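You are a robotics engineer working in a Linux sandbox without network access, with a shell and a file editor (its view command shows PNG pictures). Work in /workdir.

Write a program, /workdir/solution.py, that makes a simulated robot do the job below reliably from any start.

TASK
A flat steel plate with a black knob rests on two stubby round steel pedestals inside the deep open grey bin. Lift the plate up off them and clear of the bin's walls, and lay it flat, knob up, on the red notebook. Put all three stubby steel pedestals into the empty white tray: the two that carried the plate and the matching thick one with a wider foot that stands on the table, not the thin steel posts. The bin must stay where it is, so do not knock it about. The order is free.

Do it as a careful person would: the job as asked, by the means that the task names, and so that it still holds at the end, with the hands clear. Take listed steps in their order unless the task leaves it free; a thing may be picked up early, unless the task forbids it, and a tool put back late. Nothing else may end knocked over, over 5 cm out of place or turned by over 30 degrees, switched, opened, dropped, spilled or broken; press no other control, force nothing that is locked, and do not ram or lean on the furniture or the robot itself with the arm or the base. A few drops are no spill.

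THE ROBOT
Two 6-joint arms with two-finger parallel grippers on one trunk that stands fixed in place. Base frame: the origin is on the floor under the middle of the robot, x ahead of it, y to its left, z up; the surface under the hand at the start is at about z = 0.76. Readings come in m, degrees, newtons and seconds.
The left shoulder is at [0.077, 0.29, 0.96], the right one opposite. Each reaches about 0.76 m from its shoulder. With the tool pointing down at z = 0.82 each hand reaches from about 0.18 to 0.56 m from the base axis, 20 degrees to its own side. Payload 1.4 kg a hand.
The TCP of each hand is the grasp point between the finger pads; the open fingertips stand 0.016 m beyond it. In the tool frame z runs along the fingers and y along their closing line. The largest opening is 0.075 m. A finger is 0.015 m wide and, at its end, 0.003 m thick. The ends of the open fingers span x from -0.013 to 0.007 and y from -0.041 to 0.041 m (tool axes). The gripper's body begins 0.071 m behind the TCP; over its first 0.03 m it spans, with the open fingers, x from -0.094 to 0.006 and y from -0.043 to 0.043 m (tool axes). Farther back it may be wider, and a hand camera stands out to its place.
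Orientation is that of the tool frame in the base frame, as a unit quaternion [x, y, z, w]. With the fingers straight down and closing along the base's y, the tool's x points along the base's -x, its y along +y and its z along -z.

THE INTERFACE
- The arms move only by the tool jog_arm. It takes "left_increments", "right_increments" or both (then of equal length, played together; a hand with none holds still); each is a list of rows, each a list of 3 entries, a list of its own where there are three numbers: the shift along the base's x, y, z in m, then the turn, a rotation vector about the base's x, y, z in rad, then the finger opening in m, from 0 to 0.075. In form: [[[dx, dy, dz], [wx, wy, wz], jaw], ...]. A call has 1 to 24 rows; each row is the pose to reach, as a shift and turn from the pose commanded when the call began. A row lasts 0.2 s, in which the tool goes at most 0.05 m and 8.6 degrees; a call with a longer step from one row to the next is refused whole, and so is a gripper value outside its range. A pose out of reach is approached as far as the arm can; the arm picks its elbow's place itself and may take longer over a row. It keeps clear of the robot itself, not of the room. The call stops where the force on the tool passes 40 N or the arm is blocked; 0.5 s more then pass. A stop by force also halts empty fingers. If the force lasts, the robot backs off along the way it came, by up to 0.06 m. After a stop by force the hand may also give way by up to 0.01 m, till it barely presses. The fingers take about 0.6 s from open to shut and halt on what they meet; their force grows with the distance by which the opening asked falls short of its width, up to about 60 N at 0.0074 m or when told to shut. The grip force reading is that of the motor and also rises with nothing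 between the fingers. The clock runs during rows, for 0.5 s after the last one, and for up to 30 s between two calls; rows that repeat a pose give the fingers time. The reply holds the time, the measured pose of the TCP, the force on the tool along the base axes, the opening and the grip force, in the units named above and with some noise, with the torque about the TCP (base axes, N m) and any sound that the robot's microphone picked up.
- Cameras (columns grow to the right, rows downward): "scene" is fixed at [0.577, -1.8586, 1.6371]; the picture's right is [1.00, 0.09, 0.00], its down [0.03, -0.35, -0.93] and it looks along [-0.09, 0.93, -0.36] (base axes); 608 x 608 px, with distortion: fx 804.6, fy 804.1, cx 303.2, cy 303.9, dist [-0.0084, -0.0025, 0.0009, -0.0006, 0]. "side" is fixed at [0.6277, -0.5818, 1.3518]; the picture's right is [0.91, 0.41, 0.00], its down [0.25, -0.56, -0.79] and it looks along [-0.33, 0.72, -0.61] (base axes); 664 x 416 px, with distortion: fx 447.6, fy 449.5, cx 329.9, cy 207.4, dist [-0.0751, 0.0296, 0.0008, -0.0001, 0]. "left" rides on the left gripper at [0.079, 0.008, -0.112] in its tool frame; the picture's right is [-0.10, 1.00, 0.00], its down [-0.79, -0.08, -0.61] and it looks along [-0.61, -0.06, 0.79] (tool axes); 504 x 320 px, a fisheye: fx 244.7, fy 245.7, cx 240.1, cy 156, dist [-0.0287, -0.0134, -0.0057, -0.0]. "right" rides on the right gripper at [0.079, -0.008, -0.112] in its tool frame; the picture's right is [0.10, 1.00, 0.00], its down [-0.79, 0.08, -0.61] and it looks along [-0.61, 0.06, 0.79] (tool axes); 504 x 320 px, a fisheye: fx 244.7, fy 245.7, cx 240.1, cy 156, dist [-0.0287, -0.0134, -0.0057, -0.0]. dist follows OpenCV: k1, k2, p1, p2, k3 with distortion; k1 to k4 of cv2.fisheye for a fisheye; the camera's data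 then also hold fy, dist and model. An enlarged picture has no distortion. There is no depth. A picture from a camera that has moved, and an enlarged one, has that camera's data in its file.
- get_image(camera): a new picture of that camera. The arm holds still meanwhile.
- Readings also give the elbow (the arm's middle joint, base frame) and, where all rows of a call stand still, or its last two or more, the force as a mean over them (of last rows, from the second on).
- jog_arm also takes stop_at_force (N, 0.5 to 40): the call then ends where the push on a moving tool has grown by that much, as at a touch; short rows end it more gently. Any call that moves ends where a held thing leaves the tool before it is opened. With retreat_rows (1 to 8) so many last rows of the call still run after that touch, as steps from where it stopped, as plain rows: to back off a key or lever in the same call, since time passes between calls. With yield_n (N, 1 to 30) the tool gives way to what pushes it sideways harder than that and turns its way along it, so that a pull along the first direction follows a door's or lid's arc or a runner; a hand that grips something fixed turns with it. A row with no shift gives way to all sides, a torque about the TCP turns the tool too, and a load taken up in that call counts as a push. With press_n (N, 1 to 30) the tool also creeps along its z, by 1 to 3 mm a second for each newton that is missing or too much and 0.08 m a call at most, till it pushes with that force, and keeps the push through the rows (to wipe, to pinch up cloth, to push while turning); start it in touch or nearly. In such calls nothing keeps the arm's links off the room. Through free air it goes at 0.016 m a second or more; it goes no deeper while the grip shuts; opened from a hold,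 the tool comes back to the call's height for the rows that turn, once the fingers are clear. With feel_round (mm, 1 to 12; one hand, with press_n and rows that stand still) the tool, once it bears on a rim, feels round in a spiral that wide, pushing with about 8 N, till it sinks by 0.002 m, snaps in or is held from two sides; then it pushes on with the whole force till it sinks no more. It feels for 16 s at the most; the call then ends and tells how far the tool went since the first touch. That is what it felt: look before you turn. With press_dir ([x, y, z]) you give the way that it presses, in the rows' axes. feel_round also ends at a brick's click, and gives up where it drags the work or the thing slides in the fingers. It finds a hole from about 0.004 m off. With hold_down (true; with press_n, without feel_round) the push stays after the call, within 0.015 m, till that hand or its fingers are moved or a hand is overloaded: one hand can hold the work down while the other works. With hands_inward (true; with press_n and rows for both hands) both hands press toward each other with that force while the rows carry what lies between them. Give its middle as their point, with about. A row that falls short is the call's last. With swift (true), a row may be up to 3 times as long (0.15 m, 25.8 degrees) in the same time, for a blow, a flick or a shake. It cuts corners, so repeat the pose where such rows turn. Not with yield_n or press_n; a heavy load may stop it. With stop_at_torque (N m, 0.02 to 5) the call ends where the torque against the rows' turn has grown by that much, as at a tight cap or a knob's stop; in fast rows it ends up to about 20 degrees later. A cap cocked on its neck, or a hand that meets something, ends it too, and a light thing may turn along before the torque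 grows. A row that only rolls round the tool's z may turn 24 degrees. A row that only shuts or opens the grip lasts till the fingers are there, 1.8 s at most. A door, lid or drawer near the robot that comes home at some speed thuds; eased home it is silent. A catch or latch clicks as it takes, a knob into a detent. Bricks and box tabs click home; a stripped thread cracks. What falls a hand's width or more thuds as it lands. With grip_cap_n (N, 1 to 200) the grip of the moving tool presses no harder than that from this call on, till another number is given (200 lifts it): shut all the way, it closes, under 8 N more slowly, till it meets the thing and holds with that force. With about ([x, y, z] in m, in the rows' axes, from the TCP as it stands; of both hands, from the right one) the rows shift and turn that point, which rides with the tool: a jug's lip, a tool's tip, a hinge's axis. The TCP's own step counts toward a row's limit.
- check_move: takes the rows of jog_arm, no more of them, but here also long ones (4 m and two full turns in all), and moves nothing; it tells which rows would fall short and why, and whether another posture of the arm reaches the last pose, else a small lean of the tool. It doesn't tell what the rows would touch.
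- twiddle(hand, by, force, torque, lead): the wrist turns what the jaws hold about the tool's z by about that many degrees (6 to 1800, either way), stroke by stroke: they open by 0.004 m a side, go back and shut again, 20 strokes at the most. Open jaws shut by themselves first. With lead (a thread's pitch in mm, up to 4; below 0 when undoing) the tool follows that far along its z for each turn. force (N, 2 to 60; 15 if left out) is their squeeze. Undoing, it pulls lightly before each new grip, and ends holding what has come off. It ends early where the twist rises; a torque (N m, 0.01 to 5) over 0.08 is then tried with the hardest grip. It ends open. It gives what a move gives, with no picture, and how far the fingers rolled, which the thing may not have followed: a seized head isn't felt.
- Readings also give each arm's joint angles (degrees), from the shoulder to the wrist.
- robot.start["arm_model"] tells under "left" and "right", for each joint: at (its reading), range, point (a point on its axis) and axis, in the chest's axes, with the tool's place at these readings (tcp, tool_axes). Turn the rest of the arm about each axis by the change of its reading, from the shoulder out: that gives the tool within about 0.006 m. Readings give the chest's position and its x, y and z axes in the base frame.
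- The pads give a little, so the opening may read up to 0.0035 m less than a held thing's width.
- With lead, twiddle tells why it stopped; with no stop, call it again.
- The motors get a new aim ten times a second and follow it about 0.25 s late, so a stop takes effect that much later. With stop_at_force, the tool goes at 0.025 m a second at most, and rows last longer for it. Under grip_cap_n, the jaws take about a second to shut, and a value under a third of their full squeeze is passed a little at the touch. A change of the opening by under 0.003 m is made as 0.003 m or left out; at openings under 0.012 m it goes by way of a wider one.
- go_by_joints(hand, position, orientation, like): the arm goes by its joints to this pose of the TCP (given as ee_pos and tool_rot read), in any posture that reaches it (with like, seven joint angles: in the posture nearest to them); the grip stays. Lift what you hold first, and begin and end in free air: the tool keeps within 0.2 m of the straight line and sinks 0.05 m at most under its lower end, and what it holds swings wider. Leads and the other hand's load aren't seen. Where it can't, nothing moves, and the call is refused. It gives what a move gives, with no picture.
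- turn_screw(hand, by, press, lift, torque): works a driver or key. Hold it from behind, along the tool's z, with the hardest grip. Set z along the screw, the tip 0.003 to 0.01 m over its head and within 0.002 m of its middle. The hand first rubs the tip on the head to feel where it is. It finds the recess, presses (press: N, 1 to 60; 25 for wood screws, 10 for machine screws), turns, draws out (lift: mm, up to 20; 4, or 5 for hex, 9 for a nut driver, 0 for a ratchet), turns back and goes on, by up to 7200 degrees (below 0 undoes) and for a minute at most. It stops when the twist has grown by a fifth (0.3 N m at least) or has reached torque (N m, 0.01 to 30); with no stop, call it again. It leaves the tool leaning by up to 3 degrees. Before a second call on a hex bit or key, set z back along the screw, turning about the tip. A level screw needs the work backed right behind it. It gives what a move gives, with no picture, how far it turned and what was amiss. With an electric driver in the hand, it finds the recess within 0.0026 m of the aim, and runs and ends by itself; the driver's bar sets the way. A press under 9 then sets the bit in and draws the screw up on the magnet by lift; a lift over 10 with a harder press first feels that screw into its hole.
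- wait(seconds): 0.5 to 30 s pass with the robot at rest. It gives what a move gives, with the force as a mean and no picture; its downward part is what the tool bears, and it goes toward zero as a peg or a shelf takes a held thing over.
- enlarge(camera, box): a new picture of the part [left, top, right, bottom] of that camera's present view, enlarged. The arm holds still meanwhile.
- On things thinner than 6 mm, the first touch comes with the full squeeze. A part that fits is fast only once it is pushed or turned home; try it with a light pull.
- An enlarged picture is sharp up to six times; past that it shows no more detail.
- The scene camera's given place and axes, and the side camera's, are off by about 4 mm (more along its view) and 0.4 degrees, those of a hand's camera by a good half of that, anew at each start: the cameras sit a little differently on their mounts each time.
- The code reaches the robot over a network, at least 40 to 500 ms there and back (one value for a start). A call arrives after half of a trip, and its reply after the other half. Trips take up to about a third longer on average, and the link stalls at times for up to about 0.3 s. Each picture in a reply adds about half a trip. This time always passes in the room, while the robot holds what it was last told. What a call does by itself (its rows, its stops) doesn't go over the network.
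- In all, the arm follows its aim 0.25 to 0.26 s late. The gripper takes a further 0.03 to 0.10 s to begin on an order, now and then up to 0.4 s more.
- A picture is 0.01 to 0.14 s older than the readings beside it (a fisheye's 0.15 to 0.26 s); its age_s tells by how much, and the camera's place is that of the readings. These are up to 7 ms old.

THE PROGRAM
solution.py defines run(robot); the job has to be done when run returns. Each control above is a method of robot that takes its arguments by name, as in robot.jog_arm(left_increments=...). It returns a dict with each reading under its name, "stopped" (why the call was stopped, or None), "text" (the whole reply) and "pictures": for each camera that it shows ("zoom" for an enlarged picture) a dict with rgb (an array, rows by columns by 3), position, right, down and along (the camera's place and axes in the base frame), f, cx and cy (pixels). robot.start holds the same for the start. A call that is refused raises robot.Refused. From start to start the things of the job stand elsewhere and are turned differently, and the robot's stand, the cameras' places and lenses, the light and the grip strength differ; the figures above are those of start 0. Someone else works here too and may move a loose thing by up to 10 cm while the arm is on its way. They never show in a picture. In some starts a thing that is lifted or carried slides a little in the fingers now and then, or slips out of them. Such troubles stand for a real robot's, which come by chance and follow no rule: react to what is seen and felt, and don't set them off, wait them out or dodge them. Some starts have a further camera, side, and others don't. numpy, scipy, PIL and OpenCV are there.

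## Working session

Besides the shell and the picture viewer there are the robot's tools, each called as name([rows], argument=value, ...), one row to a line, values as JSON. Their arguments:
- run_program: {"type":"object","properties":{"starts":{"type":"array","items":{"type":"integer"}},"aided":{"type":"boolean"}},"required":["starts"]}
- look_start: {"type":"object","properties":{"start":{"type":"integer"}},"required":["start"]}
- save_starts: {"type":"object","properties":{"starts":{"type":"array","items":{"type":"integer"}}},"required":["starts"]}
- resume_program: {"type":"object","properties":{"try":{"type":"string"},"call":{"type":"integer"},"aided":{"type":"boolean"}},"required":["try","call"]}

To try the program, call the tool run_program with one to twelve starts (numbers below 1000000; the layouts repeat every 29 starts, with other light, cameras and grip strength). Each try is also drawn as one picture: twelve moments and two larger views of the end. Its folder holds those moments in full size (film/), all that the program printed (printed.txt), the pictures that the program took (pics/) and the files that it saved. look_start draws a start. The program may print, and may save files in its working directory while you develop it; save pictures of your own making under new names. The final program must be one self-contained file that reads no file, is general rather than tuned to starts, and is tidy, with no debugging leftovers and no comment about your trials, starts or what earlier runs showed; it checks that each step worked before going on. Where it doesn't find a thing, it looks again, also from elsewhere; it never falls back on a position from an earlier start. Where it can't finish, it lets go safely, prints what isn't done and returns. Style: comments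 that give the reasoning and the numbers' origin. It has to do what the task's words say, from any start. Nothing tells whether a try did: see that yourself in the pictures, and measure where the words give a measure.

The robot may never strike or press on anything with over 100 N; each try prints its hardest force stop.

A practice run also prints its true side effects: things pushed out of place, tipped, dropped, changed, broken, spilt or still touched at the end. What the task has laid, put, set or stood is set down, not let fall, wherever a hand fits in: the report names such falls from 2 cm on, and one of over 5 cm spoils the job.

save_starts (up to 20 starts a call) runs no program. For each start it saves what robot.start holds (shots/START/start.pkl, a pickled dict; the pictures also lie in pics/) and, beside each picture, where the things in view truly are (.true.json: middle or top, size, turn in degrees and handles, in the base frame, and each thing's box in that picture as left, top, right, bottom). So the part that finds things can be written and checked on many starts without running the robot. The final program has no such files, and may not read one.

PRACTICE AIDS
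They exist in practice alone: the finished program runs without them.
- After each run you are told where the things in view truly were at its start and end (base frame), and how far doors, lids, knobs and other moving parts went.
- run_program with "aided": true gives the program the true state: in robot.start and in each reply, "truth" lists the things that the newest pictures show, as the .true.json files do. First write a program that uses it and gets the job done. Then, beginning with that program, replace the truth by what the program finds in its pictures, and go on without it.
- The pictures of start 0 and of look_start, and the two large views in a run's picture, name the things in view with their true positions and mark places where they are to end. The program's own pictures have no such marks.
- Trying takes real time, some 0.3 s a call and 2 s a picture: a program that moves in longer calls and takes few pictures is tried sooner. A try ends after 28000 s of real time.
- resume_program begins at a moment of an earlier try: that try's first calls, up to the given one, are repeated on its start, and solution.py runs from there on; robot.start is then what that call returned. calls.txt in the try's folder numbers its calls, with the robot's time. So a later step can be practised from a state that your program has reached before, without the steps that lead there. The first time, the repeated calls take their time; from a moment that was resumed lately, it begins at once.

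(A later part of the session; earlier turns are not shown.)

```bash
cd /workdir && cat src/a_head.py src/b_view.py
```

```text
"""Move a knobbed plate from a bin onto a notebook, and three pedestals into a tray.

The bench's grid of holes gives the true pose of each picture from a hand's camera, and so
calibrates the soft arms.  The things are found by fitting their edges to several such pictures.
Then one thing is carried, on a way planned with a model of the hand, and all is looked at anew:
that checks the step, and it also catches whatever has slipped, rolled or been moved meanwhile.
"""
import copy
from typing import NamedTuple

import cv2
import numpy as np
from scipy.optimize import least_squares
from scipy.spatial.transform import Rotation as Rot

# --------------------------------------------------------------------------- sizes
# Metres and radians throughout.  The sizes of the things are measured in calibrated pictures.
TABLE = 0.76                        # height of the bench top
PITCH = 0.025                       # spacing of its tapped holes (metric optical bench)
BIN_HALF = (0.073, 0.1155)          # to the middle of the 5 mm rim; the low wall is at -y
BIN_FLOOR, BIN_LOW_WALL, BIN_RIM = TABLE + 0.004, TABLE + 0.071, TABLE + 0.125
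TRAY_HALF = (0.074, 0.054)          # to the middle of the 2 mm rim
TRAY_FLOOR, TRAY_RIM = TABLE + 0.004, TABLE + 0.018
BOOK_HALF, BOOK_TOP = (0.0733, 0.1045), TABLE + 0.013       # its red part, without the spiral
PLATE_HALF, PLATE_THICK = (0.058, 0.0825), 0.002
KNOB_R, KNOB_TOP = 0.0115, 0.028    # top: above the plate's underside
POST_R, FOOT_R, FOOT_H, POST_H = 0.0125, 0.016, 0.005, 0.038    # a pedestal

# The point between the pads, 12 mm from the finger ends and in the middle of their width
# (tool axes), at which a thing is held.  All planned poses are poses of this point.
GRIP = np.array([-0.003, 0.0, 0.004])
JAW_WIDE = 0.075
JAW_OPEN = 0.041                    # 8 mm of play a side; wider fingers would fill the bin
JAW_NARROW = 0.002                  # shut, without squeezing: a single tip to push with
FREE_AIR = TABLE + 0.21             # from here up a hand is clear of everything
UP = np.array([0.0, 0.0, 1.0])
ORIGIN = np.zeros(6)                # the robot's own frame


class Trouble(Exception):
    """A step didn't work out; the main loop looks again and decides anew."""


def turn(axis, angle):
    """Rotation matrices about one axis, for any array of angles."""
    cross = np.cross(np.eye(3), axis)
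    angle = np.asarray(angle, float)[..., None, None]
    return np.eye(3) + np.sin(angle) * cross + (1 - np.cos(angle)) * (cross @ cross)


def rotvec(matrix):
    return Rot.from_matrix(matrix).as_rotvec()


def from_rotvec(vector):
    return Rot.from_rotvec(vector).as_matrix()


def apply(matrix, vector):
    return np.einsum("...ij,...j->...i", matrix, vector)


def wrap(value, period):
    return (value + period / 2) % period - period / 2


def grid(*axes):
    """All combinations of the axes' values, one a row."""
    return np.stack(np.meshgrid(*axes, indexing="ij"), -1).reshape(-1, len(axes))


def spread(half, step):
    """Values from -half to half, zero among them, about a step apart."""
    count = int(round(half / step))
    return np.arange(-count, count + 1) * half / max(count, 1)


def circle(radius, count):
    angles = np.linspace(0, 2 * np.pi, count, endpoint=False)
    return radius * np.c_[np.cos(angles), np.sin(angles)]


def frame_axes(frame):
    """Orientation of frames (x, y, z, yaw, lean about x, lean about y) of things."""
    frame = np.asarray(frame)
    lean = np.concatenate([frame[..., 4:], 0 * frame[..., :1]], -1)
    return from_rotvec(lean) @ turn(UP, frame[..., 3])


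def to_world(frame, points):
    return np.asarray(points) @ frame_axes(frame).swapaxes(-1, -2) + frame[..., None, :3]


def to_frame(frame, points):
    return (np.asarray(points)[..., :3] - frame[:3]) @ frame_axes(frame)


def tool_axes(pose):
    """Orientation of poses (x, y, z, heading, tilt, roll) of a hand.

    With all angles 0 the fingers point down and close along y.  A tilt swings them up
    towards the heading, which lengthens the arm's reach and keeps the closing line level,
    as upright cylinders need it.  A roll leans the hand sideways, away from a wall.
    """
    pose = np.asarray(pose)
    return (turn(UP, pose[..., 3]) @ turn([1, 0, 0], pose[..., 5]) @ turn([0, -1, 0], pose[..., 4])
            @ np.diag([-1.0, 1, -1]))


def in_hand(pose, points):
    """Where points, given in tool axes from the grip point, are in each of some poses."""
    return points @ tool_axes(pose).swapaxes(-1, -2) + pose[..., None, :3]


def raised(pose, height):
    return pose + np.array([0, 0, height, 0, 0, 0])


def sideways(pose, length):
    """The level shift of a point that far up the fingers, as a roll leans them."""
    shift = np.zeros_like(pose)
    shift[..., :3] = -length * np.sin(pose[..., 5:]) * turn(UP, pose[..., 3])[..., 1]
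    return shift


# ------------------------------------------------------------------------- pictures
def edge_slopes(image):
    """The image's gradient, scaled so that faint and strong edges both have a length near 1."""
    slopes = np.dstack(np.gradient(cv2.GaussianBlur(image, (0, 0), 0.7))[::-1])
    strongest = cv2.blur(cv2.dilate(np.linalg.norm(slopes, axis=2), np.ones((3, 3))), (3, 3))
    return slopes / (strongest + 0.03)[..., None]              # 0.03 is just above the grain


class View:
    """A picture with its lens and its place in the world."""

    def __init__(self, picture):
        self.rgb = picture["rgb"]
        self.place = np.array(picture["position"], float)
        self.axes = from_rotvec(rotvec(np.array([picture[k] for k in ("right", "down", "along")]).T))
        self.focal = np.array([picture["f"], picture.get("fy", picture["f"])])
        self.centre = np.array([picture["cx"], picture["cy"]])
        self.fisheye = picture.get("model") == "fisheye"
        self.dist = np.array(picture.get("dist", np.zeros(5)), float)
        # Logarithms make contrasts independent of the light; the offset calms the grain
        # in dark parts.
        self.grey = np.log(self.rgb.astype(np.float32).mean(2) + 12)
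        self.clear = np.ones(self.grey.shape, np.float32)      # 0 where the own hand is
        self.holes = np.zeros((0, 2))                          # the bench's, from below the camera
        red, green, blue = np.moveaxis(np.log(self.rgb.astype(np.float32) + 12), -1, 0)
        # The notebook's red is 2 to 4 times its green and blue; under 1.4 is a warm light.
        redness = np.clip(red - np.maximum(green, blue), 0.35, 0.8)
        self.edges = {"grey": edge_slopes(self.grey), "red": edge_slopes(redness)}

    def project(self, points):
        """Pixels of world points; far outside the picture for those that the lens can't see."""
        x, y, z = np.moveaxis((points - self.place) @ self.axes, -1, 0)
        k = self.dist
        if self.fisheye:
            r = np.hypot(x, y) + 1e-9
            t = np.arctan2(r, z)
            scale = t * np.polyval([k[3], k[2], k[1], k[0], 1], t * t) / r
            u, v, seen = x * scale, y * scale, t < 1.1         # the lens's circle ends there
        else:
            a, b = x / np.maximum(z, 1e-3), y / np.maximum(z, 1e-3)
            r2 = a * a + b * b
            scale = np.polyval([k[4], k[1], k[0], 1], r2)
            u = a * scale + 2 * k[2] * a * b + k[3] * (r2 + 2 * a * a)
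            v = b * scale + 2 * k[3] * a * b + k[2] * (r2 + 2 * b * b)
            seen = (z > 0) & (r2 < 1.5)
        pixels = np.stack([u, v], -1) * self.focal + self.centre
        pixels[~seen] = -999
        return pixels.astype(np.float32)

    @staticmethod
    def sample(image, pixels):
        """Values of an image at a table of pixels; 0 outside."""
        return cv2.remap(image, pixels, None, cv2.INTER_LINEAR)

    def take_mask(self, wide):
        """An enlarged view has the hand wherever the wide one from the same place has it."""
        pixels = np.moveaxis(np.indices(self.grey.shape)[::-1], 0, -1)
        rays = np.dstack([(pixels - self.centre) / self.focal, np.ones(self.grey.shape)])
        self.clear = wide.sample(wide.clear, wide.project(wide.place + rays @ self.axes.T))

    def find_holes(self):
        """World places of small dark spots on the bench plane, as the view is posed now."""
        res = 0.0012
        steps = spread(0.36, res)
        middle = self.place[:2] + 0.15 * self.axes[:2, 2]
        plane = grid(middle[0] + steps, middle[1] + steps, [TABLE]).reshape(len(steps), -1, 3)
        pixels = self.project(plane)
        top = cv2.GaussianBlur(self.sample(self.grey, pixels), (0, 0), 1.2)
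        # Skip far and grazing parts, where one hole spacing covers under 4.5 pixels.
        a, b = np.gradient(pixels, axis=(0, 1))
        detail = (np.abs(a[..., 0] * b[..., 1] - a[..., 1] * b[..., 0])
                  / (np.sqrt((a * a + b * b).sum(-1)) + 1e-9))
        usable = (detail * PITCH / res > 4.5) & (self.sample(self.clear, pixels) > 0.99)
        usable = cv2.erode(usable.astype(np.uint8), np.ones((13, 13)), borderValue=0) > 0
        # A hole (6 mm) is darker than everything on a ring of 7.5 mm radius round it.
        ring = cv2.circle(np.zeros((13, 13), np.uint8), (6, 6), 6, 1)
        depth = cv2.erode(top, ring) - top
        i, j = np.nonzero(usable & (depth > 0.035) & (top == cv2.erode(top, np.ones((11, 11)))))

        def vertex(before, after):
            return 0.5 * (before - after) / np.maximum(before - 2 * top[i, j] + after, 1e-4)

        shift = np.c_[vertex(top[i - 1, j], top[i + 1, j]), vertex(top[i, j - 1], top[i, j + 1])]
        return plane[i, j] + np.c_[res * shift, np.zeros(len(i))]

    def lock(self, doubt):
        """Correct the view's pose so that the holes fall on whole multiples of the pitch.

        `doubt` is how far the orientation may be off.  Of the solutions whole cells apart,
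        the nearest is taken.  Tells whether it worked.
        """
        rays = self.find_holes() - self.place
        if len(rays) < 20:
            return False
        k = 2 * np.pi / PITCH
        # Coarse search: the right tilt, yaw and height bring all spots into one phase.  The
        # steps keep spots 0.2 m from the middle within a sixth of the pitch.
        yaws = spread(doubt, 0.022)
        heights = (self.place[2] - TABLE) * np.exp(spread(0.7 * doubt, 0.02))
        similarity = (np.exp(1j * yaws)[:, None] * heights * k).astype(np.complex64)
        best = (0, None)
        for tilt in grid(spread(doubt, 0.028), spread(doubt, 0.028), [0.0]):
            d = rays @ from_rotvec(tilt).T
            z = similarity[..., None] * ((d[:, 0] + 1j * d[:, 1]) / -d[:, 2]).astype(np.complex64)
            score = sum(np.hypot(np.cos(a).sum(-1), np.sin(a).sum(-1)) for a in (z.real, z.imag))
            i, j = np.unravel_index(score.argmax(), score.shape)
            if score[i, j] > best[0]:
                best = (score[i, j], np.r_[rotvec(turn(UP, yaws[i]) @ from_rotvec(tilt)),
                                           self.place[:2], TABLE + heights[j]])
        x = best[1]                                            # added turn, and new place

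        def spots(x):
            d = rays @ from_rotvec(x[:3]).T
            return x[3:5] + d[:, :2] * (TABLE - x[5]) / d[:, 2:]

        x[3:5] -= np.angle(np.exp(1j * k * spots(x)).sum(0)) / k
        for gate in (0.005, 0.003, 0.0025):
            holes = PITCH * np.round(spots(x) / PITCH)
            fits = np.linalg.norm(spots(x) - holes, axis=1) < gate
            # The weak prior only decides what a narrow patch of holes leaves open.
            x = least_squares(lambda x: np.r_[(spots(x) - holes)[fits].ravel() / 0.001,
                                              np.r_[x[:3], 3 * (x[5] - self.place[2])] * 3 / doubt],
                              x, loss="soft_l1", x_scale=0.01).x
        if fits.sum() < max(20, 0.3 * len(rays)):              # chance would fit 3 %
            return False
        self.holes = holes[fits] - x[3:5]
        # The fit trades tilt for place, and may so have wandered into the next cell.
        x[3:5] = self.place[:2] + wrap(x[3:5] - self.place[:2], PITCH)
        self.axes, self.place = from_rotvec(x[:3]) @ self.axes, x[3:]
        return True
```

```bash
cd /workdir && cat src/d_things.py
```

```text
# --------------------------------------------------------------------------- things
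def bin_shape():
    """The rim's three high sides, the ledge inside the back one, and the low wall's top."""
    x, y = BIN_HALF
    rim, low = BIN_RIM - TABLE - 0.002, BIN_LOW_WALL - TABLE - 0.001
    return np.concatenate([*box((x + 0.001, y + 0.0015), rim)[1:], box((x, y - 0.0055), rim)[2],
                           box((x, y - 0.004), low)[0]])


BIN_SHAPE = bin_shape()
TRAY_SHAPE = np.concatenate(box(TRAY_HALF, TRAY_RIM - TABLE - 0.003, 0.004))
BOOK_SHAPE = np.concatenate(box(BOOK_HALF, BOOK_TOP - TABLE - 0.003))


class Thing:
    """Something to be carried.  Its frame stands on the middle of its underside.

    Each kind gives:
    SHAPE   its edges;
    SOLE    points that outline its underside;
    WIDTHS  the range of the jaw's reading in a sound grip (the pads give by 3.5 mm);
    SKEW    the angle of the closing line from square to its axis at which a grip becomes poor;
    DROOP   its lean, as it is set down, at which that becomes poor;
    SWAY    the lever by which rolled fingers are moved aside, to pass it evenly on both sides.
    """

    def __init__(self, frame):
        self.frame = np.array(frame, float)

    def axis(self):
        return frame_axes(self.frame)[:, 2]

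    def up(self):
        """The direction in the thing that is to point up when it is set down."""
        return self.axis()

    def lean(self):
        return np.arccos(np.clip(self.up()[2], -1, 1))

    def grip(self):
        """What leans does so towards a wall, so it is taken a few millimetres from there."""
        return self.frame[:3] + (self.GRIP_HEIGHT - 0.008) * self.axis() + 0.008 * UP

    def tipping(self, pick):
        """How far the hand has to give way as its fingers shut in that pose."""
        return np.zeros(6)

    def hull(self):
        """The points that could catch on something, from the grip point, once it is level."""
        return (self.SOLE - to_frame(self.frame, self.grip())) @ turn(UP, self.frame[3]).T


class Plate(Thing):
    NAME, WIDTHS = "plate", (2 * KNOB_R - 0.006, 2 * KNOB_R + 0.004)
    GRIP_HEIGHT = KNOB_TOP - 0.006      # on the knob's head, the finger ends 1 cm off the plate
    SKEW, DROOP, SWAY = 0.4, 0.02, 0.006
    SOLE = grid(spread(PLATE_HALF[0], 0.01), spread(PLATE_HALF[1], 0.01), [0])
    KNOB = np.concatenate([ring(KNOB_R, KNOB_TOP, 24), *flanks(KNOB_R, 0.006, KNOB_TOP - 0.002)])
    SHAPE = np.concatenate([*box(PLATE_HALF, PLATE_THICK, 0.007), KNOB])

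    def blocks(self):
        return [block(self.frame, (0, 0), PLATE_HALF, self.frame[2] + PLATE_THICK - 0.005),
                block(self.frame, (0, 0), (0, 0), self.frame[2] + KNOB_TOP, KNOB_R)]


class Pedestal(Thing):
    NAME, WIDTHS = "pedestal", (2 * POST_R - 0.006, 2 * FOOT_R + 0.003)
    GRIP_HEIGHT = POST_H - 0.010        # well above its centre of mass, so it hangs upright
    SKEW, DROOP, SWAY = 0.8, 0.3, 0.016     # it rights itself from a lean of up to 0.7
    SOLE = ring(FOOT_R, 0, 24)[:, :3]
    # The top with the screw in its middle, the shaft, and the foot; the edges are chamfered.
    SHAPE = np.concatenate([ring(POST_R - 0.0005, POST_H, 28), ring(FOOT_R - 0.0003, 0.0005, 32, -1),
                            *flanks(POST_R - 0.0005, FOOT_H + 0.003, POST_H - 0.002)])

    def tipping(self, pick):
        # Rolled fingers turn it over the rim of its foot, which moves its top aside and up.
        return sideways(pick, 0.032) + raised(ORIGIN, 0.02 * abs(np.sin(pick[5])))

    def crest(self):
        """The highest point above its centre of mass."""
        return self.frame[:3] + POST_H * UP

    def blocks(self):
        return [block(self.frame, (0, 0), (0, 0), self.frame[2] + POST_H, (POST_R + FOOT_R) / 2)]


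class FallenPedestal(Pedestal):
    """It rests on the rims of its foot and its top, and is carried as it lies."""

    SKEW = 0.38                         # from 0.6 on it no longer fits between the fingers
    LEAN = np.pi / 2 + (FOOT_R - POST_R) / (POST_H - FOOT_H)
    # Roughly, from above: the polished shaft is streaked lengthwise, with edges across its ends.
    PLAN = np.concatenate([line((-0.013, y, 0), (0.013, y, 0), 0.002) for y in spread(0.014, 0.002)]
                          + [line((end * x, -0.014, 0), (end * x, 0.014, 0), 0.002)
                             for end in (-1, 1) for x in np.arange(0.015, 0.026, 0.002)])

    @classmethod
    def guesses(cls, match):
        """Frames round a match of the plan, which doesn't tell at which end the foot is."""
        along, across, yaw, end = grid(spread(0.009, 0.003) - POST_H / 2, spread(0.004, 0.002),
                                       spread(0.15, 0.15), [0, np.pi]).T
        way = np.exp(1j * (match[3] + yaw + end))
        foot, lean = complex(*match[:2]) + (along + 1j * across) * way, 1j * cls.LEAN * way
        return np.c_[foot.real, foot.imag, match[2] + 0 * yaw, 0 * yaw, lean.real, lean.imag]

    def up(self):
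        return UP

    def grip(self):
        # Clear of the foot, and 5 mm above the axis to keep the finger ends off the floor.
        return self.frame[:3] + 0.023 * self.axis() + 0.005 * UP

    tipping = Thing.tipping             # it is round about the axis of a roll

    def crest(self):
        return self.frame[:3] + 0.018 * self.axis() + POST_R * UP

    def hull(self):
        return to_world(self.frame, np.r_[self.SOLE, ring(POST_R, POST_H, 24)[:, :3]]) - self.grip()

    def blocks(self):
        x, y, _ = self.axis()
        plan = np.r_[self.frame[:3], np.arctan2(y, x)]
        return [block(plan, (POST_H / 2, 0), (POST_H / 2 - 0.01, 0.004), self.frame[2] + FOOT_R, 0.01)]


def inside(frame, half, points):
    return (abs(to_frame(frame, points)[..., :2]) < half).all(-1)


class Scene:
    """Where everything is, as last seen.

    The least scores lie between what the things and what their best look-alikes reach.
    """

    AREA = ((0.26, 0.7), (-0.5, 0.45))                         # the bench within the arms' reach
    HALF_TURN = np.radians(np.arange(0, 180, 3))

    def __init__(self):
        self.bin = self.tray = self.book = self.plate = None
        self.pedestals = []
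        self.bare = set()                   # the cells of the bench whose holes have been seen

    def things(self):
        return [thing for thing in (self.plate, *self.pedestals) if thing]

    def in_bin(self, point):
        return inside(self.bin, BIN_HALF, point)

    def in_tray(self, thing):
        """Within the rim, and no higher than the floor of the tray would bear it."""
        grip = thing.grip()
        return inside(self.tray, np.subtract(TRAY_HALF, 0.01), grip) and grip[2] < TRAY_FLOOR + POST_H

    def walls(self):
        """The bin, with the ledge inside its back and the lips beside its low wall; the tray."""
        x, y = BIN_HALF
        return [*wall_blocks(self.bin, BIN_HALF, 0.0025, BIN_RIM, BIN_LOW_WALL),
                block(self.bin, (0, y - 0.004), (x, 0.005), BIN_RIM, bottom=BIN_RIM - 0.016),
                block(self.bin, (0.005 - x, -y), (0.007, 0.0025), BIN_RIM),
                block(self.bin, (x - 0.005, -y), (0.007, 0.0025), BIN_RIM),
                *wall_blocks(self.tray, TRAY_HALF, 0.002, TRAY_RIM, TRAY_RIM)]

    def far_edge(self):
        """Beyond this x the bench holds other people's gear.

        A hand or the plate sticks out 0.1 m from the grip point, and no more is needed.
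        """
        return max(self.bin[0], self.tray[0], self.book[0]) + 0.12

    def find(self, finder, name, shape, yaws, least, known):
        """The frame of something flat on the bench; sought anew unless it is plainly still there."""
        freedom = [0.0015, 0.0015, 0, 0.02, 0, 0]
        score, frame = (0, None) if known is None else finder.fit(shape, known[None], freedom)
        if score < 1.5 * least:
            score, frame = finder.fit(shape, finder.scan(shape, self.AREA, [TABLE], yaws, 3), freedom)
        print("  ", name, round(float(score), 2), frame.round(4)[:4])  # DEV
        if score < least:
            raise Trouble(f"the {name} isn't in sight")
        return frame

    def update(self, views):
        for view in views:
            self.bare |= set(map(tuple, np.round((view.holes + view.place[:2]) / PITCH).astype(int)))
        full_turn = np.r_[self.HALF_TURN, self.HALF_TURN - np.pi]
        self.bin = self.find(Finder(views), "bin", BIN_SHAPE, full_turn, 0.25, self.bin)
        finder, red_finder = Finder(views, self.bin), Finder(views, self.bin, "red")
        self.book = self.find(red_finder, "notebook", BOOK_SHAPE, self.HALF_TURN, 0.2, self.book)
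        self.plate = self.find_plate(finder)
        # The tray can't be seen while the plate rests on it.
        if self.tray is None or not inside(self.plate.frame, PLATE_HALF, self.tray):
            self.tray = self.find(finder, "tray", TRAY_SHAPE, self.HALF_TURN, 0.28, self.tray)
        self.pedestals = self.find_pedestals(finder)

    def find_plate(self, finder):
        """Level on something, the likeliest first, or else leaning near where it last was."""
        last = self.plate.frame if self.plate else self.bin
        near = np.add.outer(last[:2], (-0.06, 0.06))
        best, best_frame = 0.3, None
        for area, height in ((near, BIN_FLOOR + POST_H), (self.AREA, BOOK_TOP + 0.002),
                             (self.AREA, TABLE), (near, BIN_RIM), (near, None)):
            if height:
                guesses = finder.scan(Plate.SHAPE, area, [height], self.HALF_TURN, 3)
            else:
                turns = grid(self.HALF_TURN[::2], spread(0.96, 0.12), spread(0.96, 0.12))
                guesses = finder.sweep(Plate.SHAPE, last, turns[np.hypot(*turns[:, 1:].T) < 0.97], 100)
            # The bin, the tray and the notebook have straight edges too, but no knob.
            guesses = guesses[np.argsort(-finder.score(Plate.KNOB, guesses))[:20]]
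            freedom = np.r_[[0.002] * 3, 0.03, [0 if height else 0.03] * 2]
            score, frame = finder.fit(Plate.SHAPE, guesses, freedom)
            knob = finder.score(Plate.KNOB, frame[None])[0]
            print("   plate", round(float(score), 2), round(float(knob), 2), frame.round(4))  # DEV
            # A free lean fits a level plate a little better by chance, hence its handicap.
            score = min(score * (1 if height else 0.9), knob + 0.05)
            if score > best:
                best, best_frame = score, frame
            if best > 0.4:                                     # beyond doubt
                break
        if best_frame is None:
            raise Trouble("the plate isn't in sight")
        return Plate(best_frame)

    def find_pedestals(self, finder):
        """The three best matches; fallen ones are sought only if the standing ones leave doubt."""
        area, walls = ((self.AREA[0][0], self.far_edge() - 0.02), self.AREA[1]), self.walls()

        def best_three(fits):
            found = []
            for score, thing in sorted(fits, key=lambda fit: -fit[0]):
                # The knob has much the same size, and the corners of bin and tray are round.
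                grip, core = thing.grip(), to_world(thing.frame, [0.01 * UP, 0.028 * UP])
                mistaken = inside(self.plate.frame, PLATE_HALF, grip) or crowding(walls, core, 0.004) > 2
                again = any(np.linalg.norm(grip - other.grip()) < 0.026 for _, other in found)
                if not mistaken and not again and score > 0.2: print("  ", type(thing).__name__, round(float(score), 2), thing.frame.round(4))  # DEV
                if score > 0.27 and not mistaken and not again:
                    found.append((score, thing))
            return found[:3]

        fits = []
        for match in finder.scan(Pedestal.SHAPE, area, [TABLE + 0.002], [0], 10):
            score, frame = finder.fit(Pedestal.SHAPE, match[None], [0.0015] * 3 + [0] * 3)
            fits.append((score, Pedestal(frame)))
        expected = 1 if self.in_bin(self.plate.frame) else 3       # the plate covers two
        if sum(score > 0.35 for score, _ in best_three(fits)) < expected:
            height, freedom = TABLE + FOOT_R + 0.002, [0.001] * 3 + [0, 0.04, 0.04]
            for match in finder.scan(FallenPedestal.PLAN, area, [height], self.HALF_TURN[::4], 15):
                score, frame = finder.fit(Pedestal.SHAPE, FallenPedestal.guesses(match), freedom)
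                fits.append((score, FallenPedestal(frame)))
        return [thing for _, thing in best_three(fits)]
```

```bash
cd /workdir && cat src/d_find.py; cat dev_c.py dev_cache.py dev_rep.py dev_g6.py
```

```text
# ------------------------------------------------------------------- finding things
# A shape is a table of points on a thing's edges, in its own frame.  Columns: place; direction;
# whether the point belongs to a round outline, which is the same from whichever side it is
# seen; and whether it shows only from above (1), only from below (-1) or always (0).
def line(start, end, step, round_=False):
    length = np.linalg.norm(np.subtract(end, start))
    points = np.linspace(start, end, 2 + int(length / step))
    return np.c_[points, np.tile(np.r_[np.subtract(end, start) / length, round_, 0], (len(points), 1))]


def box(half, z, step=0.005):
    """The four sides of a level rectangle, the one at -y first."""
    corners = [(x * half[0], y * half[1], z) for x, y in ((-1, -1), (1, -1), (1, 1), (-1, 1), (-1, -1))]
    return [line(a, b, step) for a, b in zip(corners, corners[1:])]


def ring(radius, z, count, face=1):
    """The edge of a cylinder's top (1) or bottom (-1), whose far half the cylinder may hide."""
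    (x, y), one = circle(1, count).T, np.ones(count)
    return np.c_[radius * x, radius * y, z * one, -y, x, 0 * one, one, face * (x < 0.01)]


def flanks(radius, low, high):
    return [line((0, y, low), (0, y, high), 0.003, True) for y in (-radius, radius)]


def behind_walls(bin_, eye, points):
    """Whether a wall of the bin stands between the eye and each point."""
    eye = to_frame(bin_, eye)
    rays = to_frame(bin_, points) - eye + 1e-9
    hidden = False
    for k, side, top in ((0, -1, BIN_RIM), (0, 1, BIN_RIM), (1, 1, BIN_RIM), (1, -1, BIN_LOW_WALL)):
        share = (side * BIN_HALF[k] - eye[k]) / rays[..., k]
        hidden = hidden | ((0 < share) & (share < 1) & (eye[2] + share * rays[..., 2] < top - bin_[2])
                           & (abs(eye[1 - k] + share * rays[..., 1 - k]) < BIN_HALF[1 - k]))
    return hidden


class Finder:
    """Finds shapes in views that have their true poses, minding what the bin hides."""

    DOUBT = 0.15                        # added to the views' weights: one poor view proves little

    def __init__(self, views, bin_=None, channel="grey"):
        self.views, self.bin, self.channel = views, bin_, channel

    def sight(self, view, points):
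        """Pixels of points, and how much the view counts there: by its detail, if they show."""
        pixels = view.project(points)
        detail = 1e-6 * view.focal.prod() / ((points - view.place) ** 2).sum(-1)   # pixels a mm2
        weight = view.sample(view.clear, pixels) * np.minimum(detail, 1)
        if self.bin is not None:
            weight[behind_walls(self.bin, view.place, points)] = 0
        return pixels, weight

    def edge_map(self, xs, ys, z):
        """How clearly the views agree on an edge at each place of a level plane.

        Only edges that truly lie at that height fall on the same place in all views.  The
        channels are cosine and sine of twice the edge's angle: disordered edges cancel out,
        and it doesn't matter which side is dark, since steel mirrors its surroundings.
        """
        plane = grid(xs, ys, [z]).reshape(len(xs), len(ys), 3)
        total, weights = 0, 0
        for view in self.views:
            pixels, weight = self.sight(view, plane)
            slopes = view.sample(view.edges[self.channel], pixels)
            a, b = np.gradient(pixels, axis=(0, 1))
            along = 1j * (a * slopes).sum(-1) - (b * slopes).sum(-1)
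            along /= abs(along) + 1e-9
            total = total + weight * np.linalg.norm(slopes, axis=-1) * along ** 2
            weights = weights + weight
        mean = total / (weights + self.DOUBT)
        return np.dstack([mean.real, mean.imag]).astype(np.float32)

    def scan(self, shape, area, heights, yaws, count=1):
        """The best few frames, 2 cm apart, of a shape's level edges on a 2 mm raster."""
        res, shape = 0.002, shape[shape[:, 5] == 0]
        size = int(np.hypot(*shape[:, :2].T).max() / res) + 2
        xs, ys = (np.arange(low - res * size, high + res * size, res) for low, high in area)
        frames = grid(xs[size:-size], ys[size:-size], [0], [0], [0], [0])
        best = np.full(len(frames), -np.inf)
        for height in heights:
            layers = [(self.edge_map(xs, ys, height + z), shape[shape[:, 2] == z])
                      for z in np.unique(shape[:, 2])]
            for yaw in yaws:
                scores = 0
                for edges, layer in layers:
                    cells = np.round(layer[:, :3] @ turn(UP, yaw)[:2].T / res).astype(int) + size
                    angles = 2 * (np.arctan2(layer[:, 4], layer[:, 3]) + yaw)
                    stencil = np.zeros((2 * size + 1, 2 * size + 1, 2), np.float32)
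                    np.add.at(stencil, tuple(cells.T), np.c_[np.cos(angles), np.sin(angles)])
                    scores = scores + cv2.matchTemplate(edges, stencil, cv2.TM_CCORR).ravel()
                frames[scores > best, 2:4] = height, yaw
                best = np.maximum(best, scores)
        found = []
        for _ in range(count):
            found.append(frames[best.argmax()])
            best[np.linalg.norm(frames[:, :2] - found[-1][:2], axis=1) < 0.02] = -np.inf
        return np.array(found)

    def sweep(self, shape, middle, turns, count):
        """The best few frames of a leaning shape near a place, its foot a pedestal high at most."""
        res, layers, shape = 0.003, 16, shape[shape[:, 5] == 0]
        xs, ys = (centre + spread(0.15, res) for centre in middle[:2])
        zs = TABLE + np.arange(0, 0.22, res)
        # How well an edge at each of 12 angles fits at each point in space.
        fits = np.stack([self.edge_map(xs, ys, z) for z in zs], 2) @ circle(1, 12).T
        fits = np.ascontiguousarray(np.moveaxis(fits, -1, 0), np.float32)
        frames, best = np.c_[np.zeros((len(turns), 3)), turns], []
        for frame in frames:
            points, along = to_world(frame, shape[:, :3]), to_world(frame, shape[:, 3:6])
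            cells = np.round((points - points.min(0)) / res).astype(int)
            angles = np.round(np.arctan2(along[:, 1], along[:, 0]) * 12 / np.pi).astype(int) % 12
            a, b = len(xs) - cells[:, :2].max(0)
            scores = sum(fits[n, i:i + a, j:j + b, k:k + layers] for n, (i, j, k) in zip(angles, cells))
            i, j, k = np.unravel_index(scores.argmax(), scores.shape)
            frame[:3] = (xs[i], ys[j], zs[k]) - points.min(0)
            best.append(scores.max())
        return frames[np.argsort(best)[-count:]]

    def score(self, shape, frames):
        """How well the pictures' edges follow a shape in each frame: 0 by chance, 1 at best."""
        axes = frame_axes(frames)
        total, weights = 0, 0
        for view in self.views:
            eye = apply(axes.swapaxes(1, 2), view.place - frames[:, :3])
            facing = axes @ turn(UP, np.arctan2(eye[:, 1], eye[:, 0]))
            points, along = (np.where(shape[:, 6:7] > 0, part @ facing.swapaxes(1, 2),
                                      part @ axes.swapaxes(1, 2))
                             for part in (shape[:, :3], shape[:, 3:6]))
            points += frames[:, None, :3]
            pixels, weight = self.sight(view, points)
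            weight *= eye[:, 2:] * shape[:, 7] >= 0
            u, v = np.moveaxis(view.project(points + 0.001 * along) - pixels, -1, 0)
            a, b = np.moveaxis(view.sample(view.edges[self.channel], pixels), -1, 0)
            across, lengthwise = a * v - b * u, a * u + b * v      # an edge has its slope across it
            fit = (across ** 2 - lengthwise ** 2) / (np.hypot(a, b) * (u * u + v * v) + 1e-9)
            total, weights = total + (weight * fit).mean(1), weights + weight.mean(1)
        return total / (weights + self.DOUBT)

    def fit(self, shape, frames, freedom):
        """The best (score, frame) near some frames: vary the best ones by less and less."""
        dice = np.random.default_rng(0)
        for scale in np.geomspace(1, 0.12, 3 + np.count_nonzero(freedom)):
            best = frames[np.argsort(-self.score(shape, frames))[:12]]
            frames = np.r_[best, np.resize(best, (150, 6)) + scale * dice.normal(0, freedom, (150, 6))]
        scores = self.score(shape, frames)
        return scores.max(), frames[scores.argmax()]


def grid_offset(views, others):
    """The whole cells by which two arms' views disagree; holes alone can't tell them."""
    xs, ys = np.arange(0.25, 0.75, PITCH / 10), np.arange(-0.3, 0.5, PITCH / 10)
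    scores = 0
    for channel in ("grey", "red"):                            # the tray and the notebook
        ours, theirs = (Finder(group, None, channel).edge_map(xs, ys, TRAY_RIM - 0.003)
                        for group in (views, others))
        scores = scores + cv2.matchTemplate(ours, theirs[30:-30, 30:-30], cv2.TM_CCORR)[::10, ::10]
    print("offset scores", np.sort(scores.ravel())[::-1][:4].round())  # DEV
    return PITCH * (np.array(np.unravel_index(scores.argmax(), scores.shape)) - 3)
import sys,os,time,builtins
from dev_log import *
from dev_mont import mont
exec(open('src/a_head.py').read()+open('src/b_view.py').read()+open('src/c_arm.py').read()+open('src/d_find.py').read()+open('src/d_things.py').read()+open('src/e_plan.py').read())
np.set_printoptions(precision=3,suppress=True,linewidth=220)
def groups(name,kind=None):
    for gi,(k,g,T) in enumerate(pickle.load(open(name,'rb'))):
        if kind and k!=kind: continue
        V=[]
        for d in g:
            v=View({**d['pic'],'rgb':cv2.imdecode(d['pic']['rgb'],1)});v.locked,v.side,v.call,v.holes=d['locked'],d['side'],d['call'],d['holes']
            v.clear=cv2.imdecode(d['clear'],0).astype(np.float32)/255;V.append(v)
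        yield gi,V,T
fr=lambda t,z=.76:np.r_[t['centre'][:2],z,np.radians(t['yaw']),0,0]
import glob
NAMES=sorted(glob.glob('cache/*.pkl'))
"""replay logs -> cache/<run>.pkl: list of groups (kind, views, truth), views shifted into the true frame"""
from dev_rep import *
import dev_rep;print=dev_rep.print=lambda *a:None
def things(T): return [t for t in T if 'centre' in t and t['name'] in('bath lid','tall pedestal','notebook','drying tray','parts bin')]
for d in sys.argv[1:]:
    looks=[vs for _,_,vs in replay(d)]
    if not looks: continue
    T0={}
    for t in things(load(d)[0][2].get('truth',[]))+[t for vs in looks[:8] for t in things(vs[0].truth)]: T0.setdefault(t['name'],t)
    f=Scene().find(Finder([v for vs in looks[:8] for v in vs if len(vs[0].holes)]),'bin',BIN_SHAPE,[0],.2,None)
    off=np.round((f[:2]-T0['parts bin']['centre'][:2]-.0125)/.025)*.025+.0125
    groups=[]
    for vs in looks:
        vs[0].place[:2]-=off;wide=vs[0].jaw>.07
        if groups and wide and groups[-1][-1][0].jaw>.07 and not (len(groups[-1])>=6 and vs[0].side!=groups[-1][-1][0].side or len(groups[-1])>=8): groups[-1].append(vs)
        else: groups.append([vs])
    out=[]
    for g in groups:
        T={'peds':[]}
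        for vs in g:
            for t in things(vs[0].truth):
                if t['name']=='tall pedestal':
                    if not any(np.allclose(t['centre'],u['centre'],atol=.004) for u in T['peds']): T['peds'].append(t)
                else: T[t['name']]=t
        for k in ('parts bin','drying tray','notebook'): T0[k]=T.setdefault(k,T0.get(k))
        out.append(('survey' if g[0][0].jaw>.07 else 'hover',[dict(pic=dict(rgb=cv2.imencode('.png',v.rgb)[1],position=v.place,right=v.axes[:,0],down=v.axes[:,1],along=v.axes[:,2],f=v.focal[0],fy=v.focal[1],cx=v.centre[0],cy=v.centre[1],model='fisheye' if v.fisheye else '',dist=v.dist),clear=cv2.imencode('.png',(v.clear*255).astype(np.uint8))[1],locked=len(vs[0].holes)>0,side=v.side,call=v.call,holes=v.holes,jaw=v.jaw) for vs in g for v in vs],T))
    pickle.dump(out,open('cache/'+os.path.basename(d)+'.pkl','wb'));builtins.print(d,off,[(k[0],len(g)) for k,g,_ in out],flush=True)
"""replay the pictures of a log through Arm.look"""
import sys,os,builtins,time
from dev_log import *
exec(source('abcd'))
np.set_printoptions(precision=3,suppress=True,linewidth=220)
class Fake:
    def __init__(s,L): s.L=L;s.start=L[0][2];s.i=0
    def get_image(s,camera): return s.L[s.i][2]
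    def enlarge(s,camera,box): return s.L[s.i+1][2]
def replay(d,stop=None):
    """yields (call index, arm, views) for each look; the first 8 come once they are in one frame"""
    L=load(d);R=Fake(L);arms={s:Arm(R,s) for s in ('left','right')};V={'left':[],'right':[]};N={'left':0,'right':0};held=[]
    for i,(n,k,o) in enumerate(L[1:],1):
        if 'left_ee_pos' in o:
            for a in arms.values(): a.reply=o
        if n=='get_image' and k['camera'] in arms:
            c=k['camera'];a=arms[c];R.i=i
            z=i+1<len(L) and L[i+1][0]=='enlarge'
            vs=a.look(np.array([.5,0,.76]) if z else None)
            for v in vs: v.side,v.call,v.jaw,v.truth=c,i,a.width(),o.get('truth',[])
            if held is None: yield i,a,vs;continue
            N[c]+=1;held.append((i,a,vs));V[c]+=vs if len(vs[0].holes) else []
            if N[c]==4: a.fit_mount(V[c]);a.count_cells()
            if N['left']==4 and N['right']==4:
                arms['left'].renumber(grid_offset(V['right'],V['left']))
                yield from held
                held=None
                if stop: return
if __name__=='__main__':
    for d in sys.argv[2:]:
        print(d)
        for _ in replay(d,int(sys.argv[1])): pass
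exec(open('dev_c.py').read())
for n in (sys.argv[1:] or NAMES):
    S=Scene();row=[]
    for gi,V,T in groups(n,'survey'):
        V=[v for v in V if v.locked];log=[]
        if len(V)<8 or len(V)>13: continue
        print=lambda *a:log.append(a)
        try: S.update(V)
        except Trouble as e: row.append('%d TROUBLE %s'%(gi,e));continue
        print=builtins.print
        e=lambda f,t:1e3*np.linalg.norm(f[:2]-t['centre'][:2])
        big=max(e(S.bin,T['parts bin']),e(S.tray,T['drying tray']),e(S.book,T['notebook']),e(to_world(S.plate.frame,[[0,0,.014]])[0],T['bath lid']) if 'bath lid' in T else 0)
        sc=[a[2] for a in log if len(a)>2 and 'Pedestal' in str(a[1])]
        pe=[min(e(to_world(p.frame,[[0,0,.019]])[0],q) for q in T['peds']) for p in S.pedestals]
        row.append('%d:%.0f %d/%d e%.0f %s'%(gi,big,len(pe),len(T['peds']),max(pe,default=0),'.'.join('%02d'%(100*x) for x in sorted(sc)[::-1][max(len(pe)-1,0):len(pe)+1])))
    builtins.print(n[6:-4],' | '.join(row),flush=True)
```

```bash
cd /workdir && cat src/f_job.py
```

```text
# -------------------------------------------------------------------------- the job
def viewpoint(arm, target, heading):
    """A pose in free air, facing about that way, from which the hand's camera sees a target."""
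    poses = grid([0], [0], [FREE_AIR], heading + spread(1.0, 0.1), spread(0.35, 0.035) + 0.35, [0])
    headings, tilts = poses[:, 3:5].T
    camera = apply(tool_axes(poses), arm.mount)
    # The fingers leave the picture free from 2 to 33 degrees ahead of their own direction.
    ahead = (FREE_AIR + camera[:, 2] - target[2]) * np.tan(tilts + 0.36)
    forward = np.c_[np.cos(headings), np.sin(headings)]
    poses[:, :2] = target[:2] - camera[:, :2] - ahead[:, None] * forward
    cost = (abs(headings - heading) + tilts + strain(arm.solve(poses)[1] - 0.01)
            + 50 * np.maximum(0.28 - poses[:, 0], 0))          # nearer is the robot's own beam
    return poses[cost.argmin()]


class Job:
    def __init__(self, robot):
        self.robot = robot
        self.arms = self.left, self.right = Arm(robot, "left"), Arm(robot, "right")
        self.scene = Scene()
        self.last = None                    # the arm that worked last, once both are calibrated
        self.focus = None                   # where it last was at work

    # ---- looking
    def tour(self, arm, swing):
        """Pictures of one arm's side of the bench; it ends out of the other arm's way."""
        scene = self.scene
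        # Till the things are found, it aims at the middle, right and left of the bench in reach.
        aims = ((scene.tray, (0.5, 0.05)), (scene.bin, (0.5, -0.15)), (scene.book, (0.47, 0.28)))
        tray, bin_, book = (np.r_[aim if frame is None else frame[:2], TRAY_RIM] for frame, aim in aims)
        tray = tray - (0.03, 0, 0)                             # with the bench in front of it
        if arm is self.right:
            targets = [(tray, 0.15), (bin_ + (0, 0.02, 0.03), 0.7), (bin_ + (0, -0.02, 0.03), 1.45)]
        else:
            targets = [(tray, -0.3), (tray, -1.2), (book, -0.3)]
        if self.focus is not None and arm is self.last:
            targets = [(self.focus, heading) for heading in (-0.5, 0.5)] + targets
        views = []
        arm.jaw = JAW_WIDE
        for target, heading in targets:
            arm.fly(viewpoint(arm, target, heading + swing))
            seen = arm.look(None if target is book else target)
            views += seen if len(seen[0].holes) else []
        arm.fly(arm.parking)
        return views

    def prepare(self, swing):
        """Calibrate both arms and bring them into one frame; gives their pictures."""
        for arm in self.arms:
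            arm.fly(raised(arm.pose(), max(arm.parking[2] - arm.pose()[2], 0)), arm.parking)
        views = {}
        for arm in (self.right, self.left):
            views[arm] = [view for view in arm.look() if len(view.holes)] + self.tour(arm, swing)
            if len(arm.sightings) < 3:
                raise Trouble(f"the {arm.side} camera doesn't show the bench well enough")
            arm.fit_mount(views[arm])
            arm.count_cells()
        self.left.renumber(grid_offset(views[self.right], views[self.left]))
        self.last = self.right
        return views[self.right] + views[self.left]

    def survey(self, swing):
        other = self.left if self.last is self.right else self.right
        return self.tour(self.last, swing) + self.tour(other, swing)

    # ---- deciding
    def plate_is_done(self):
        """Level, at the notebook's height, and with nearly all of it on the notebook."""
        plate = self.scene.plate
        return (plate.lean() < 0.05 and abs(plate.frame[2] - BOOK_TOP) < 0.006
                and inside(self.scene.book, (0.02, 0.025), plate.frame))

    def undone(self):
        missing = 3 - sum(map(self.scene.in_tray, self.scene.pedestals))
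        return (([] if self.plate_is_done() else ["the plate is not on the notebook"])
                + ([f"{missing} of the pedestals are not in the tray"] if missing else []))

    def errands(self):
        """What could be carried next, best first, as (thing, spots, dislike)."""
        scene, plate = self.scene, self.scene.plate

        def spots(frame, xs, ys, z):
            return to_world(frame, grid(xs, ys, [z - TABLE]))

        if not self.plate_is_done():
            yield (plate, spots(scene.book, [0], [0], BOOK_TOP),
                   lambda frame: 3 * wrap(frame[3] - scene.book[3], np.pi) ** 2)
            # Neither arm may reach both the plate and the notebook.  The empty tray, between
            # them, is the one free place large enough to change hands.
            if plate.lean() < 0.2 and np.linalg.norm(plate.frame[:2] - scene.tray[:2]) > 0.05:
                shifts = spread(0.03, 0.015)
                yield plate, spots(scene.tray, shifts, shifts, TRAY_RIM), self.wobble
            # A leaning plate is first laid flat on the bench, to be gripped anew.
            if plate.lean() > 0.05 or scene.in_bin(plate.frame):
                yield (plate, self.bare_spots(plate.frame, 2),
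                       lambda frame: 8 * (1 - self.bareness(to_world(frame, Plate.SOLE))))
            return
        # The back of the bin allows the least tilt, so the least reach: it has first choice.
        waiting = sorted((p for p in scene.pedestals if not scene.in_tray(p)),
                         key=lambda p: -to_frame(scene.bin, p.frame)[1] if scene.in_bin(p.frame) else 1)
        for pedestal in waiting:
            # Three rows 44 mm apart leave room for the fingers between any two pedestals.
            # The far row is filled first if it can be: the near one is open to any grip.
            yield (pedestal, spots(scene.tray, spread(0.044, 0.022), spread(0.02, 0.01), TRAY_FLOOR),
                   lambda frame: (15 * abs(wrap(to_frame(scene.tray, frame)[0], 0.044))
                                  + (scene.tray[0] + 0.044 - frame[0])))
        # A grip that fits the bin may not reach the tray: then it is changed on the bench.
        for pedestal in waiting:
            far = np.linalg.norm(pedestal.frame[:2] - scene.tray[:2]) > 0.17
            if far or scene.in_bin(pedestal.frame):
                yield pedestal, self.bare_spots(scene.tray - (0.05, 0, 0, 0, 0, 0), 1), lambda _: 0.4

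    def wobble(self, frame):
        """Cost of resting the plate on the tray's rim, from how well its middle is supported."""
        rim = to_world(self.scene.tray, TRAY_SHAPE[:, :3])
        under = rim[inside(frame, np.subtract(PLATE_HALF, 0.006), rim), :2]    # 6 mm for errors
        if len(under) < 3:
            return 9
        margin = cv2.pointPolygonTest(cv2.convexHull(under.astype(np.float32)), tuple(frame[:2]), True)
        return np.exp(min((0.012 - margin) / 0.008, 3))

    def bareness(self, points):
        """The share of some points that lie where the bench's holes have been seen."""
        cells = np.round(points[:, :2] / PITCH).astype(int)
        return np.mean([tuple(cell) in self.scene.bare for cell in cells])

    def bare_spots(self, near, cells):
        """The nearest places on the bench with so many bare cells to every side."""
        around = PITCH * grid(spread(cells, 1), spread(cells, 1))
        places = PITCH * np.array(sorted(self.scene.bare))
        places = places[[self.bareness(place + around) > 0.95 for place in places]]
        places = places[np.linalg.norm(places - near[:2], axis=1).argsort()[:24]]
        return np.c_[places, np.full(len(places), TABLE)]

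    def choose(self, daring):
        """The first errand that is easy for an arm, or else the least costly one."""
        best = Plan()
        for thing, spots, dislike in self.errands():
            if len(spots) == 0:
                continue
            plans = [plan_carry(arm, self.scene, thing, spots, dislike) for arm in self.arms]
            print("   choice", thing.NAME, [(round(float(c[0]), 2), round(float(c[1]), 2)) for c in plans])  # DEV
            best = cheapest([best, *(plan for plan in plans if plan.risk < daring)])
            if best.cost < 0.7 and best.risk < 0.25:           # over 5.5 mm of room everywhere
                break
        return best

    def work(self, daring):
        """Carry the next thing; or, if no grip fits, make room for one."""
        scene, plan = self.scene, self.choose(daring)
        if plan.arm is not None:
            return self.carry(plan)
        # A standing pedestal may topple when it is shifted, so that is the last resort.
        stuck = [p for p in scene.pedestals if scene.in_bin(p.frame) and self.plate_is_done()
                 and (isinstance(p, FallenPedestal) or daring > 1.4)]
        plan = cheapest([plan_shift(arm, scene, p) for p in stuck for arm in self.arms])
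        if plan.risk > 2 * daring:                             # it has to work close to a wall
            raise Trouble("what is left is out of sight, or can't be gripped safely")
        return self.shift(plan)

    # ---- carrying
    def approach(self, plan, jaw):
        """Go to a thing and look at it once more.  Gives the last 3 cm of the way to it."""
        arm, thing = plan.arm, plan.thing
        self.last, self.focus = arm, thing.grip()
        _, (up, across, down) = Router(arm, scene_blocks(self.scene), jaw).route(arm.pose(), plan.pick)
        # The last look is from 6 cm above, or from higher up if the bin's wall is in the way.
        top, sight = (thing.grip() + 0.006 * UP)[None, None], Finder([], self.scene.bin).sight
        shown = [k for k, pose in enumerate(down[:-6]) if sight(arm.view_from(pose), top)[1] > 0]
        hover = max(shown, default=0)
        arm.jaw = jaw
        arm.fly(*up[1:], *across)
        if shown:
            arm.follow(down[:hover + 1], rest=2)
            finder = Finder(arm.look(), self.scene.bin)
            shifts = grid(spread(0.008, 0.001), spread(0.008, 0.001), [0], [0], [0], [0])
            scores = finder.score(thing.SHAPE, thing.frame + shifts)
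            print("   hover", len(down) - 1 - hover, round(float(scores.max()), 2), (1e3 * shifts[scores.argmax()][:2]).round(1))  # DEV
            if scores.max() < 0.16:                            # an empty place scores about 0.1
                raise Trouble(f"the {thing.NAME} is no longer there")
            if scores.max() > 0.3:                             # else too little of it shows
                down = down + shifts[scores.argmax()]
        arm.follow(down[hover:-3], 0.01)
        arm.settle(down[-4])                                   # the last pose above the thing
        return down[-4:]

    def pick_up(self, plan):
        """Grip a thing, and check that by the jaw's width.  Gives the pose of the grip."""
        arm, thing, down = plan.arm, plan.thing, self.approach(plan, JAW_OPEN)
        arm.follow(down, 0.01)
        arm.settle(down[-1])
        print("   at", (1e3 * (arm.pose() - down[-1])).round(1))  # DEV
        held = down[-1] + thing.tipping(down[-1])
        if (held != down[-1]).any():                           # else its foot would shove the bin
            arm.follow([down[-1], held], 0.004)
        arm.set_jaw(0)
        print("   grip", arm.width(), arm.reply[arm.side + "_grasp_force"], (1e3 * (arm.pose() - held)).round(1))  # DEV
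        if not thing.WIDTHS[0] < arm.width() < thing.WIDTHS[1]:
            raise Trouble(f"the fingers missed the {thing.NAME}")
        return held

    def shift(self, plan):
        """Move a pedestal with a fingertip; slowly, or it would roll on to the other wall."""
        print(f"{plan.arm.robot.now:.0f}s CARRY DRAG", plan.arm.side, plan.thing.frame.round(3), (plan.pick * [1, 1, 1, 57.3, 57.3, 57.3]).round(3), (plan.place - plan.pick)[:2].round(3), round(float(plan.risk), 2))  # DEV
        arm, down = plan.arm, self.approach(plan, JAW_NARROW)
        arm.follow(down[:-1], 0.01)
        arm.settle(down[-2])
        # Asked for 6 mm more than it can go, the soft arm rests on a crest with a few newtons.
        start = raised(down[-1], -0.006)
        arm.follow([down[-2], start], 0.004)
        print("     press", (1e3 * (arm.pose() - down[-1])).round(1), arm.reply[arm.side + "_ft_force"])  # DEV
        arm.follow([start, start + plan.place - plan.pick], 0.002)
        print("     drawn", (1e3 * (arm.pose() - down[-1])).round(1), arm.reply[arm.side + "_ft_force"])  # DEV

    def lower(self, arm, place, reach):
        """Go down from 24 mm above a pose till the hand stops following; gives its height there.

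        The force reading is mostly friction, but the soft arm simply stays behind its
        command.  Well above the expected height, a short stall may be mere backlash.
        """
        step, heights = 0.004, []
        arm.settle(raised(place, 0.024), 0.002)
        for level in np.arange(0.02, -reach, -step):
            arm.play([arm.solve(raised(place, level))[0] + arm.bias], rest=0)
            heights.append(arm.pose()[2] - place[2])
            print(f"     down {level * 1e3:.0f}", (1e3 * (arm.pose() - place)).round(1), arm.reply[arm.side + "_ft_force"])  # DEV
            steps = 2 if abs(heights[-1]) < 0.006 else 6
            if len(heights) > steps and heights[-1 - steps] - heights[-1] < 0.2 * steps * step:
                break
        # Take back the push, or the hand would spring down as the fingers open.
        arm.play([arm.solve(raised(place, level + (steps - 0.5) * step))[0] + arm.bias], rest=0)
        return heights[-1]

    def deliver(self, arm, router, start, place):
        """Lift the load, take it across and set it down.  A lost load stops the arm by itself."""
        _, (up, across, down) = router.route(start, place)
        arm.rise(up)
        arm.settle(up[-1], 0.005)
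        arm.follow(across)
        print("   across", arm.width(), (1e3 * (arm.pose() - across[-1])).round(1))  # DEV
        arm.creep(down[:-3])
        if self.lower(arm, place, 0.06) > 0.019:               # more than a grip can slide
            raise Trouble("something is in the way of the load")
        arm.set_jaw(JAW_OPEN)
        print("     open", (1e3 * (arm.pose() - place)).round(1), arm.reply[arm.side + "_ft_force"], arm.width())  # DEV

    def carry(self, plan):
        """Pick a thing up and deliver it; if the way is barred, put it back."""
        arm, thing, scene = plan.arm, plan.thing, self.scene
        print(f"{arm.robot.now:.0f}s CARRY", arm.side, type(thing).__name__, (plan.pick * [1, 1, 1, 57.3, 57.3, 57.3]).round(3), (plan.place * [1, 1, 1, 57.3, 57.3, 57.3]).round(3), round(float(plan.risk), 2))  # DEV
        pick = self.pick_up(plan)
        router = Router(arm, scene_blocks(scene, thing), 2 * POST_R, plan.load)
        try:
            self.deliver(arm, router, pick, plan.place)
        except Trouble as trouble:
            if not arm.holds():
                raise
            print("Putting it back, as", trouble)
            self.deliver(arm, router, arm.pose(), pick)
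        finally:
            # Set down or lost, it is now somewhere below the hand.
            thing.frame[:2] = arm.pose()[:2]
            self.focus = np.r_[thing.frame[:2], TABLE + POST_H / 2]

    def withdraw(self, arm):
        """Let go, on whatever lies below if something is still held, and rise into free air."""
        if arm.holds():
            self.lower(arm, raised(arm.pose(), -0.024), arm.pose()[2] - TABLE)
        if arm.jaw == 0:
            arm.set_jaw(JAW_OPEN)
        if arm.pose()[2] < FREE_AIR - 0.015:
            way = Router(arm, scene_blocks(self.scene), arm.jaw).escape(arm.pose())[0]
            narrow = len(way) if self.scene.in_bin(way[0]) else 5
            arm.rise(way[:narrow])
            if len(way) > narrow:
                arm.follow(way[narrow - 1:])

    def run(self):
        """Look, do the next thing, and look again, till the pictures show the job done."""
        undone, failures = ["nothing has been moved"], 0
        for rounds_left in range(30, -1, -1):                  # five do, if all goes well
            # After a failure it looks from other sides, and accepts less room round the hand.
            swing, daring = (0, 0.25, -0.25, 0.5, -0.5)[failures % 5], min(0.6 + 0.3 * failures, 1.5)
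            try:
                if self.last is None:
                    views = self.prepare(swing)
                else:
                    self.withdraw(self.last)
                    views = self.survey(swing)
                self.scene.update(views)
                undone = self.undone()
                if not undone:
                    print("Done: the plate lies on the notebook and three pedestals are in the tray.")
                    return
                if rounds_left:
                    self.work(daring)
                failures = 0
            except (Trouble, self.robot.Refused) as trouble:
                print(f"{self.robot.now:.0f}s", end=" ")  # DEV
                print(f"Trouble: {trouble}.")
                failures += 1
                if failures == 10:                             # every side has had two looks
                    break
        try:
            if self.last is not None:
                self.withdraw(self.last)
        except (Trouble, self.robot.Refused) as trouble:
            undone.append(f"the hand could not be taken clear, as {trouble}")
        print("Not done, as last seen:", "; ".join(undone) + ".")
```

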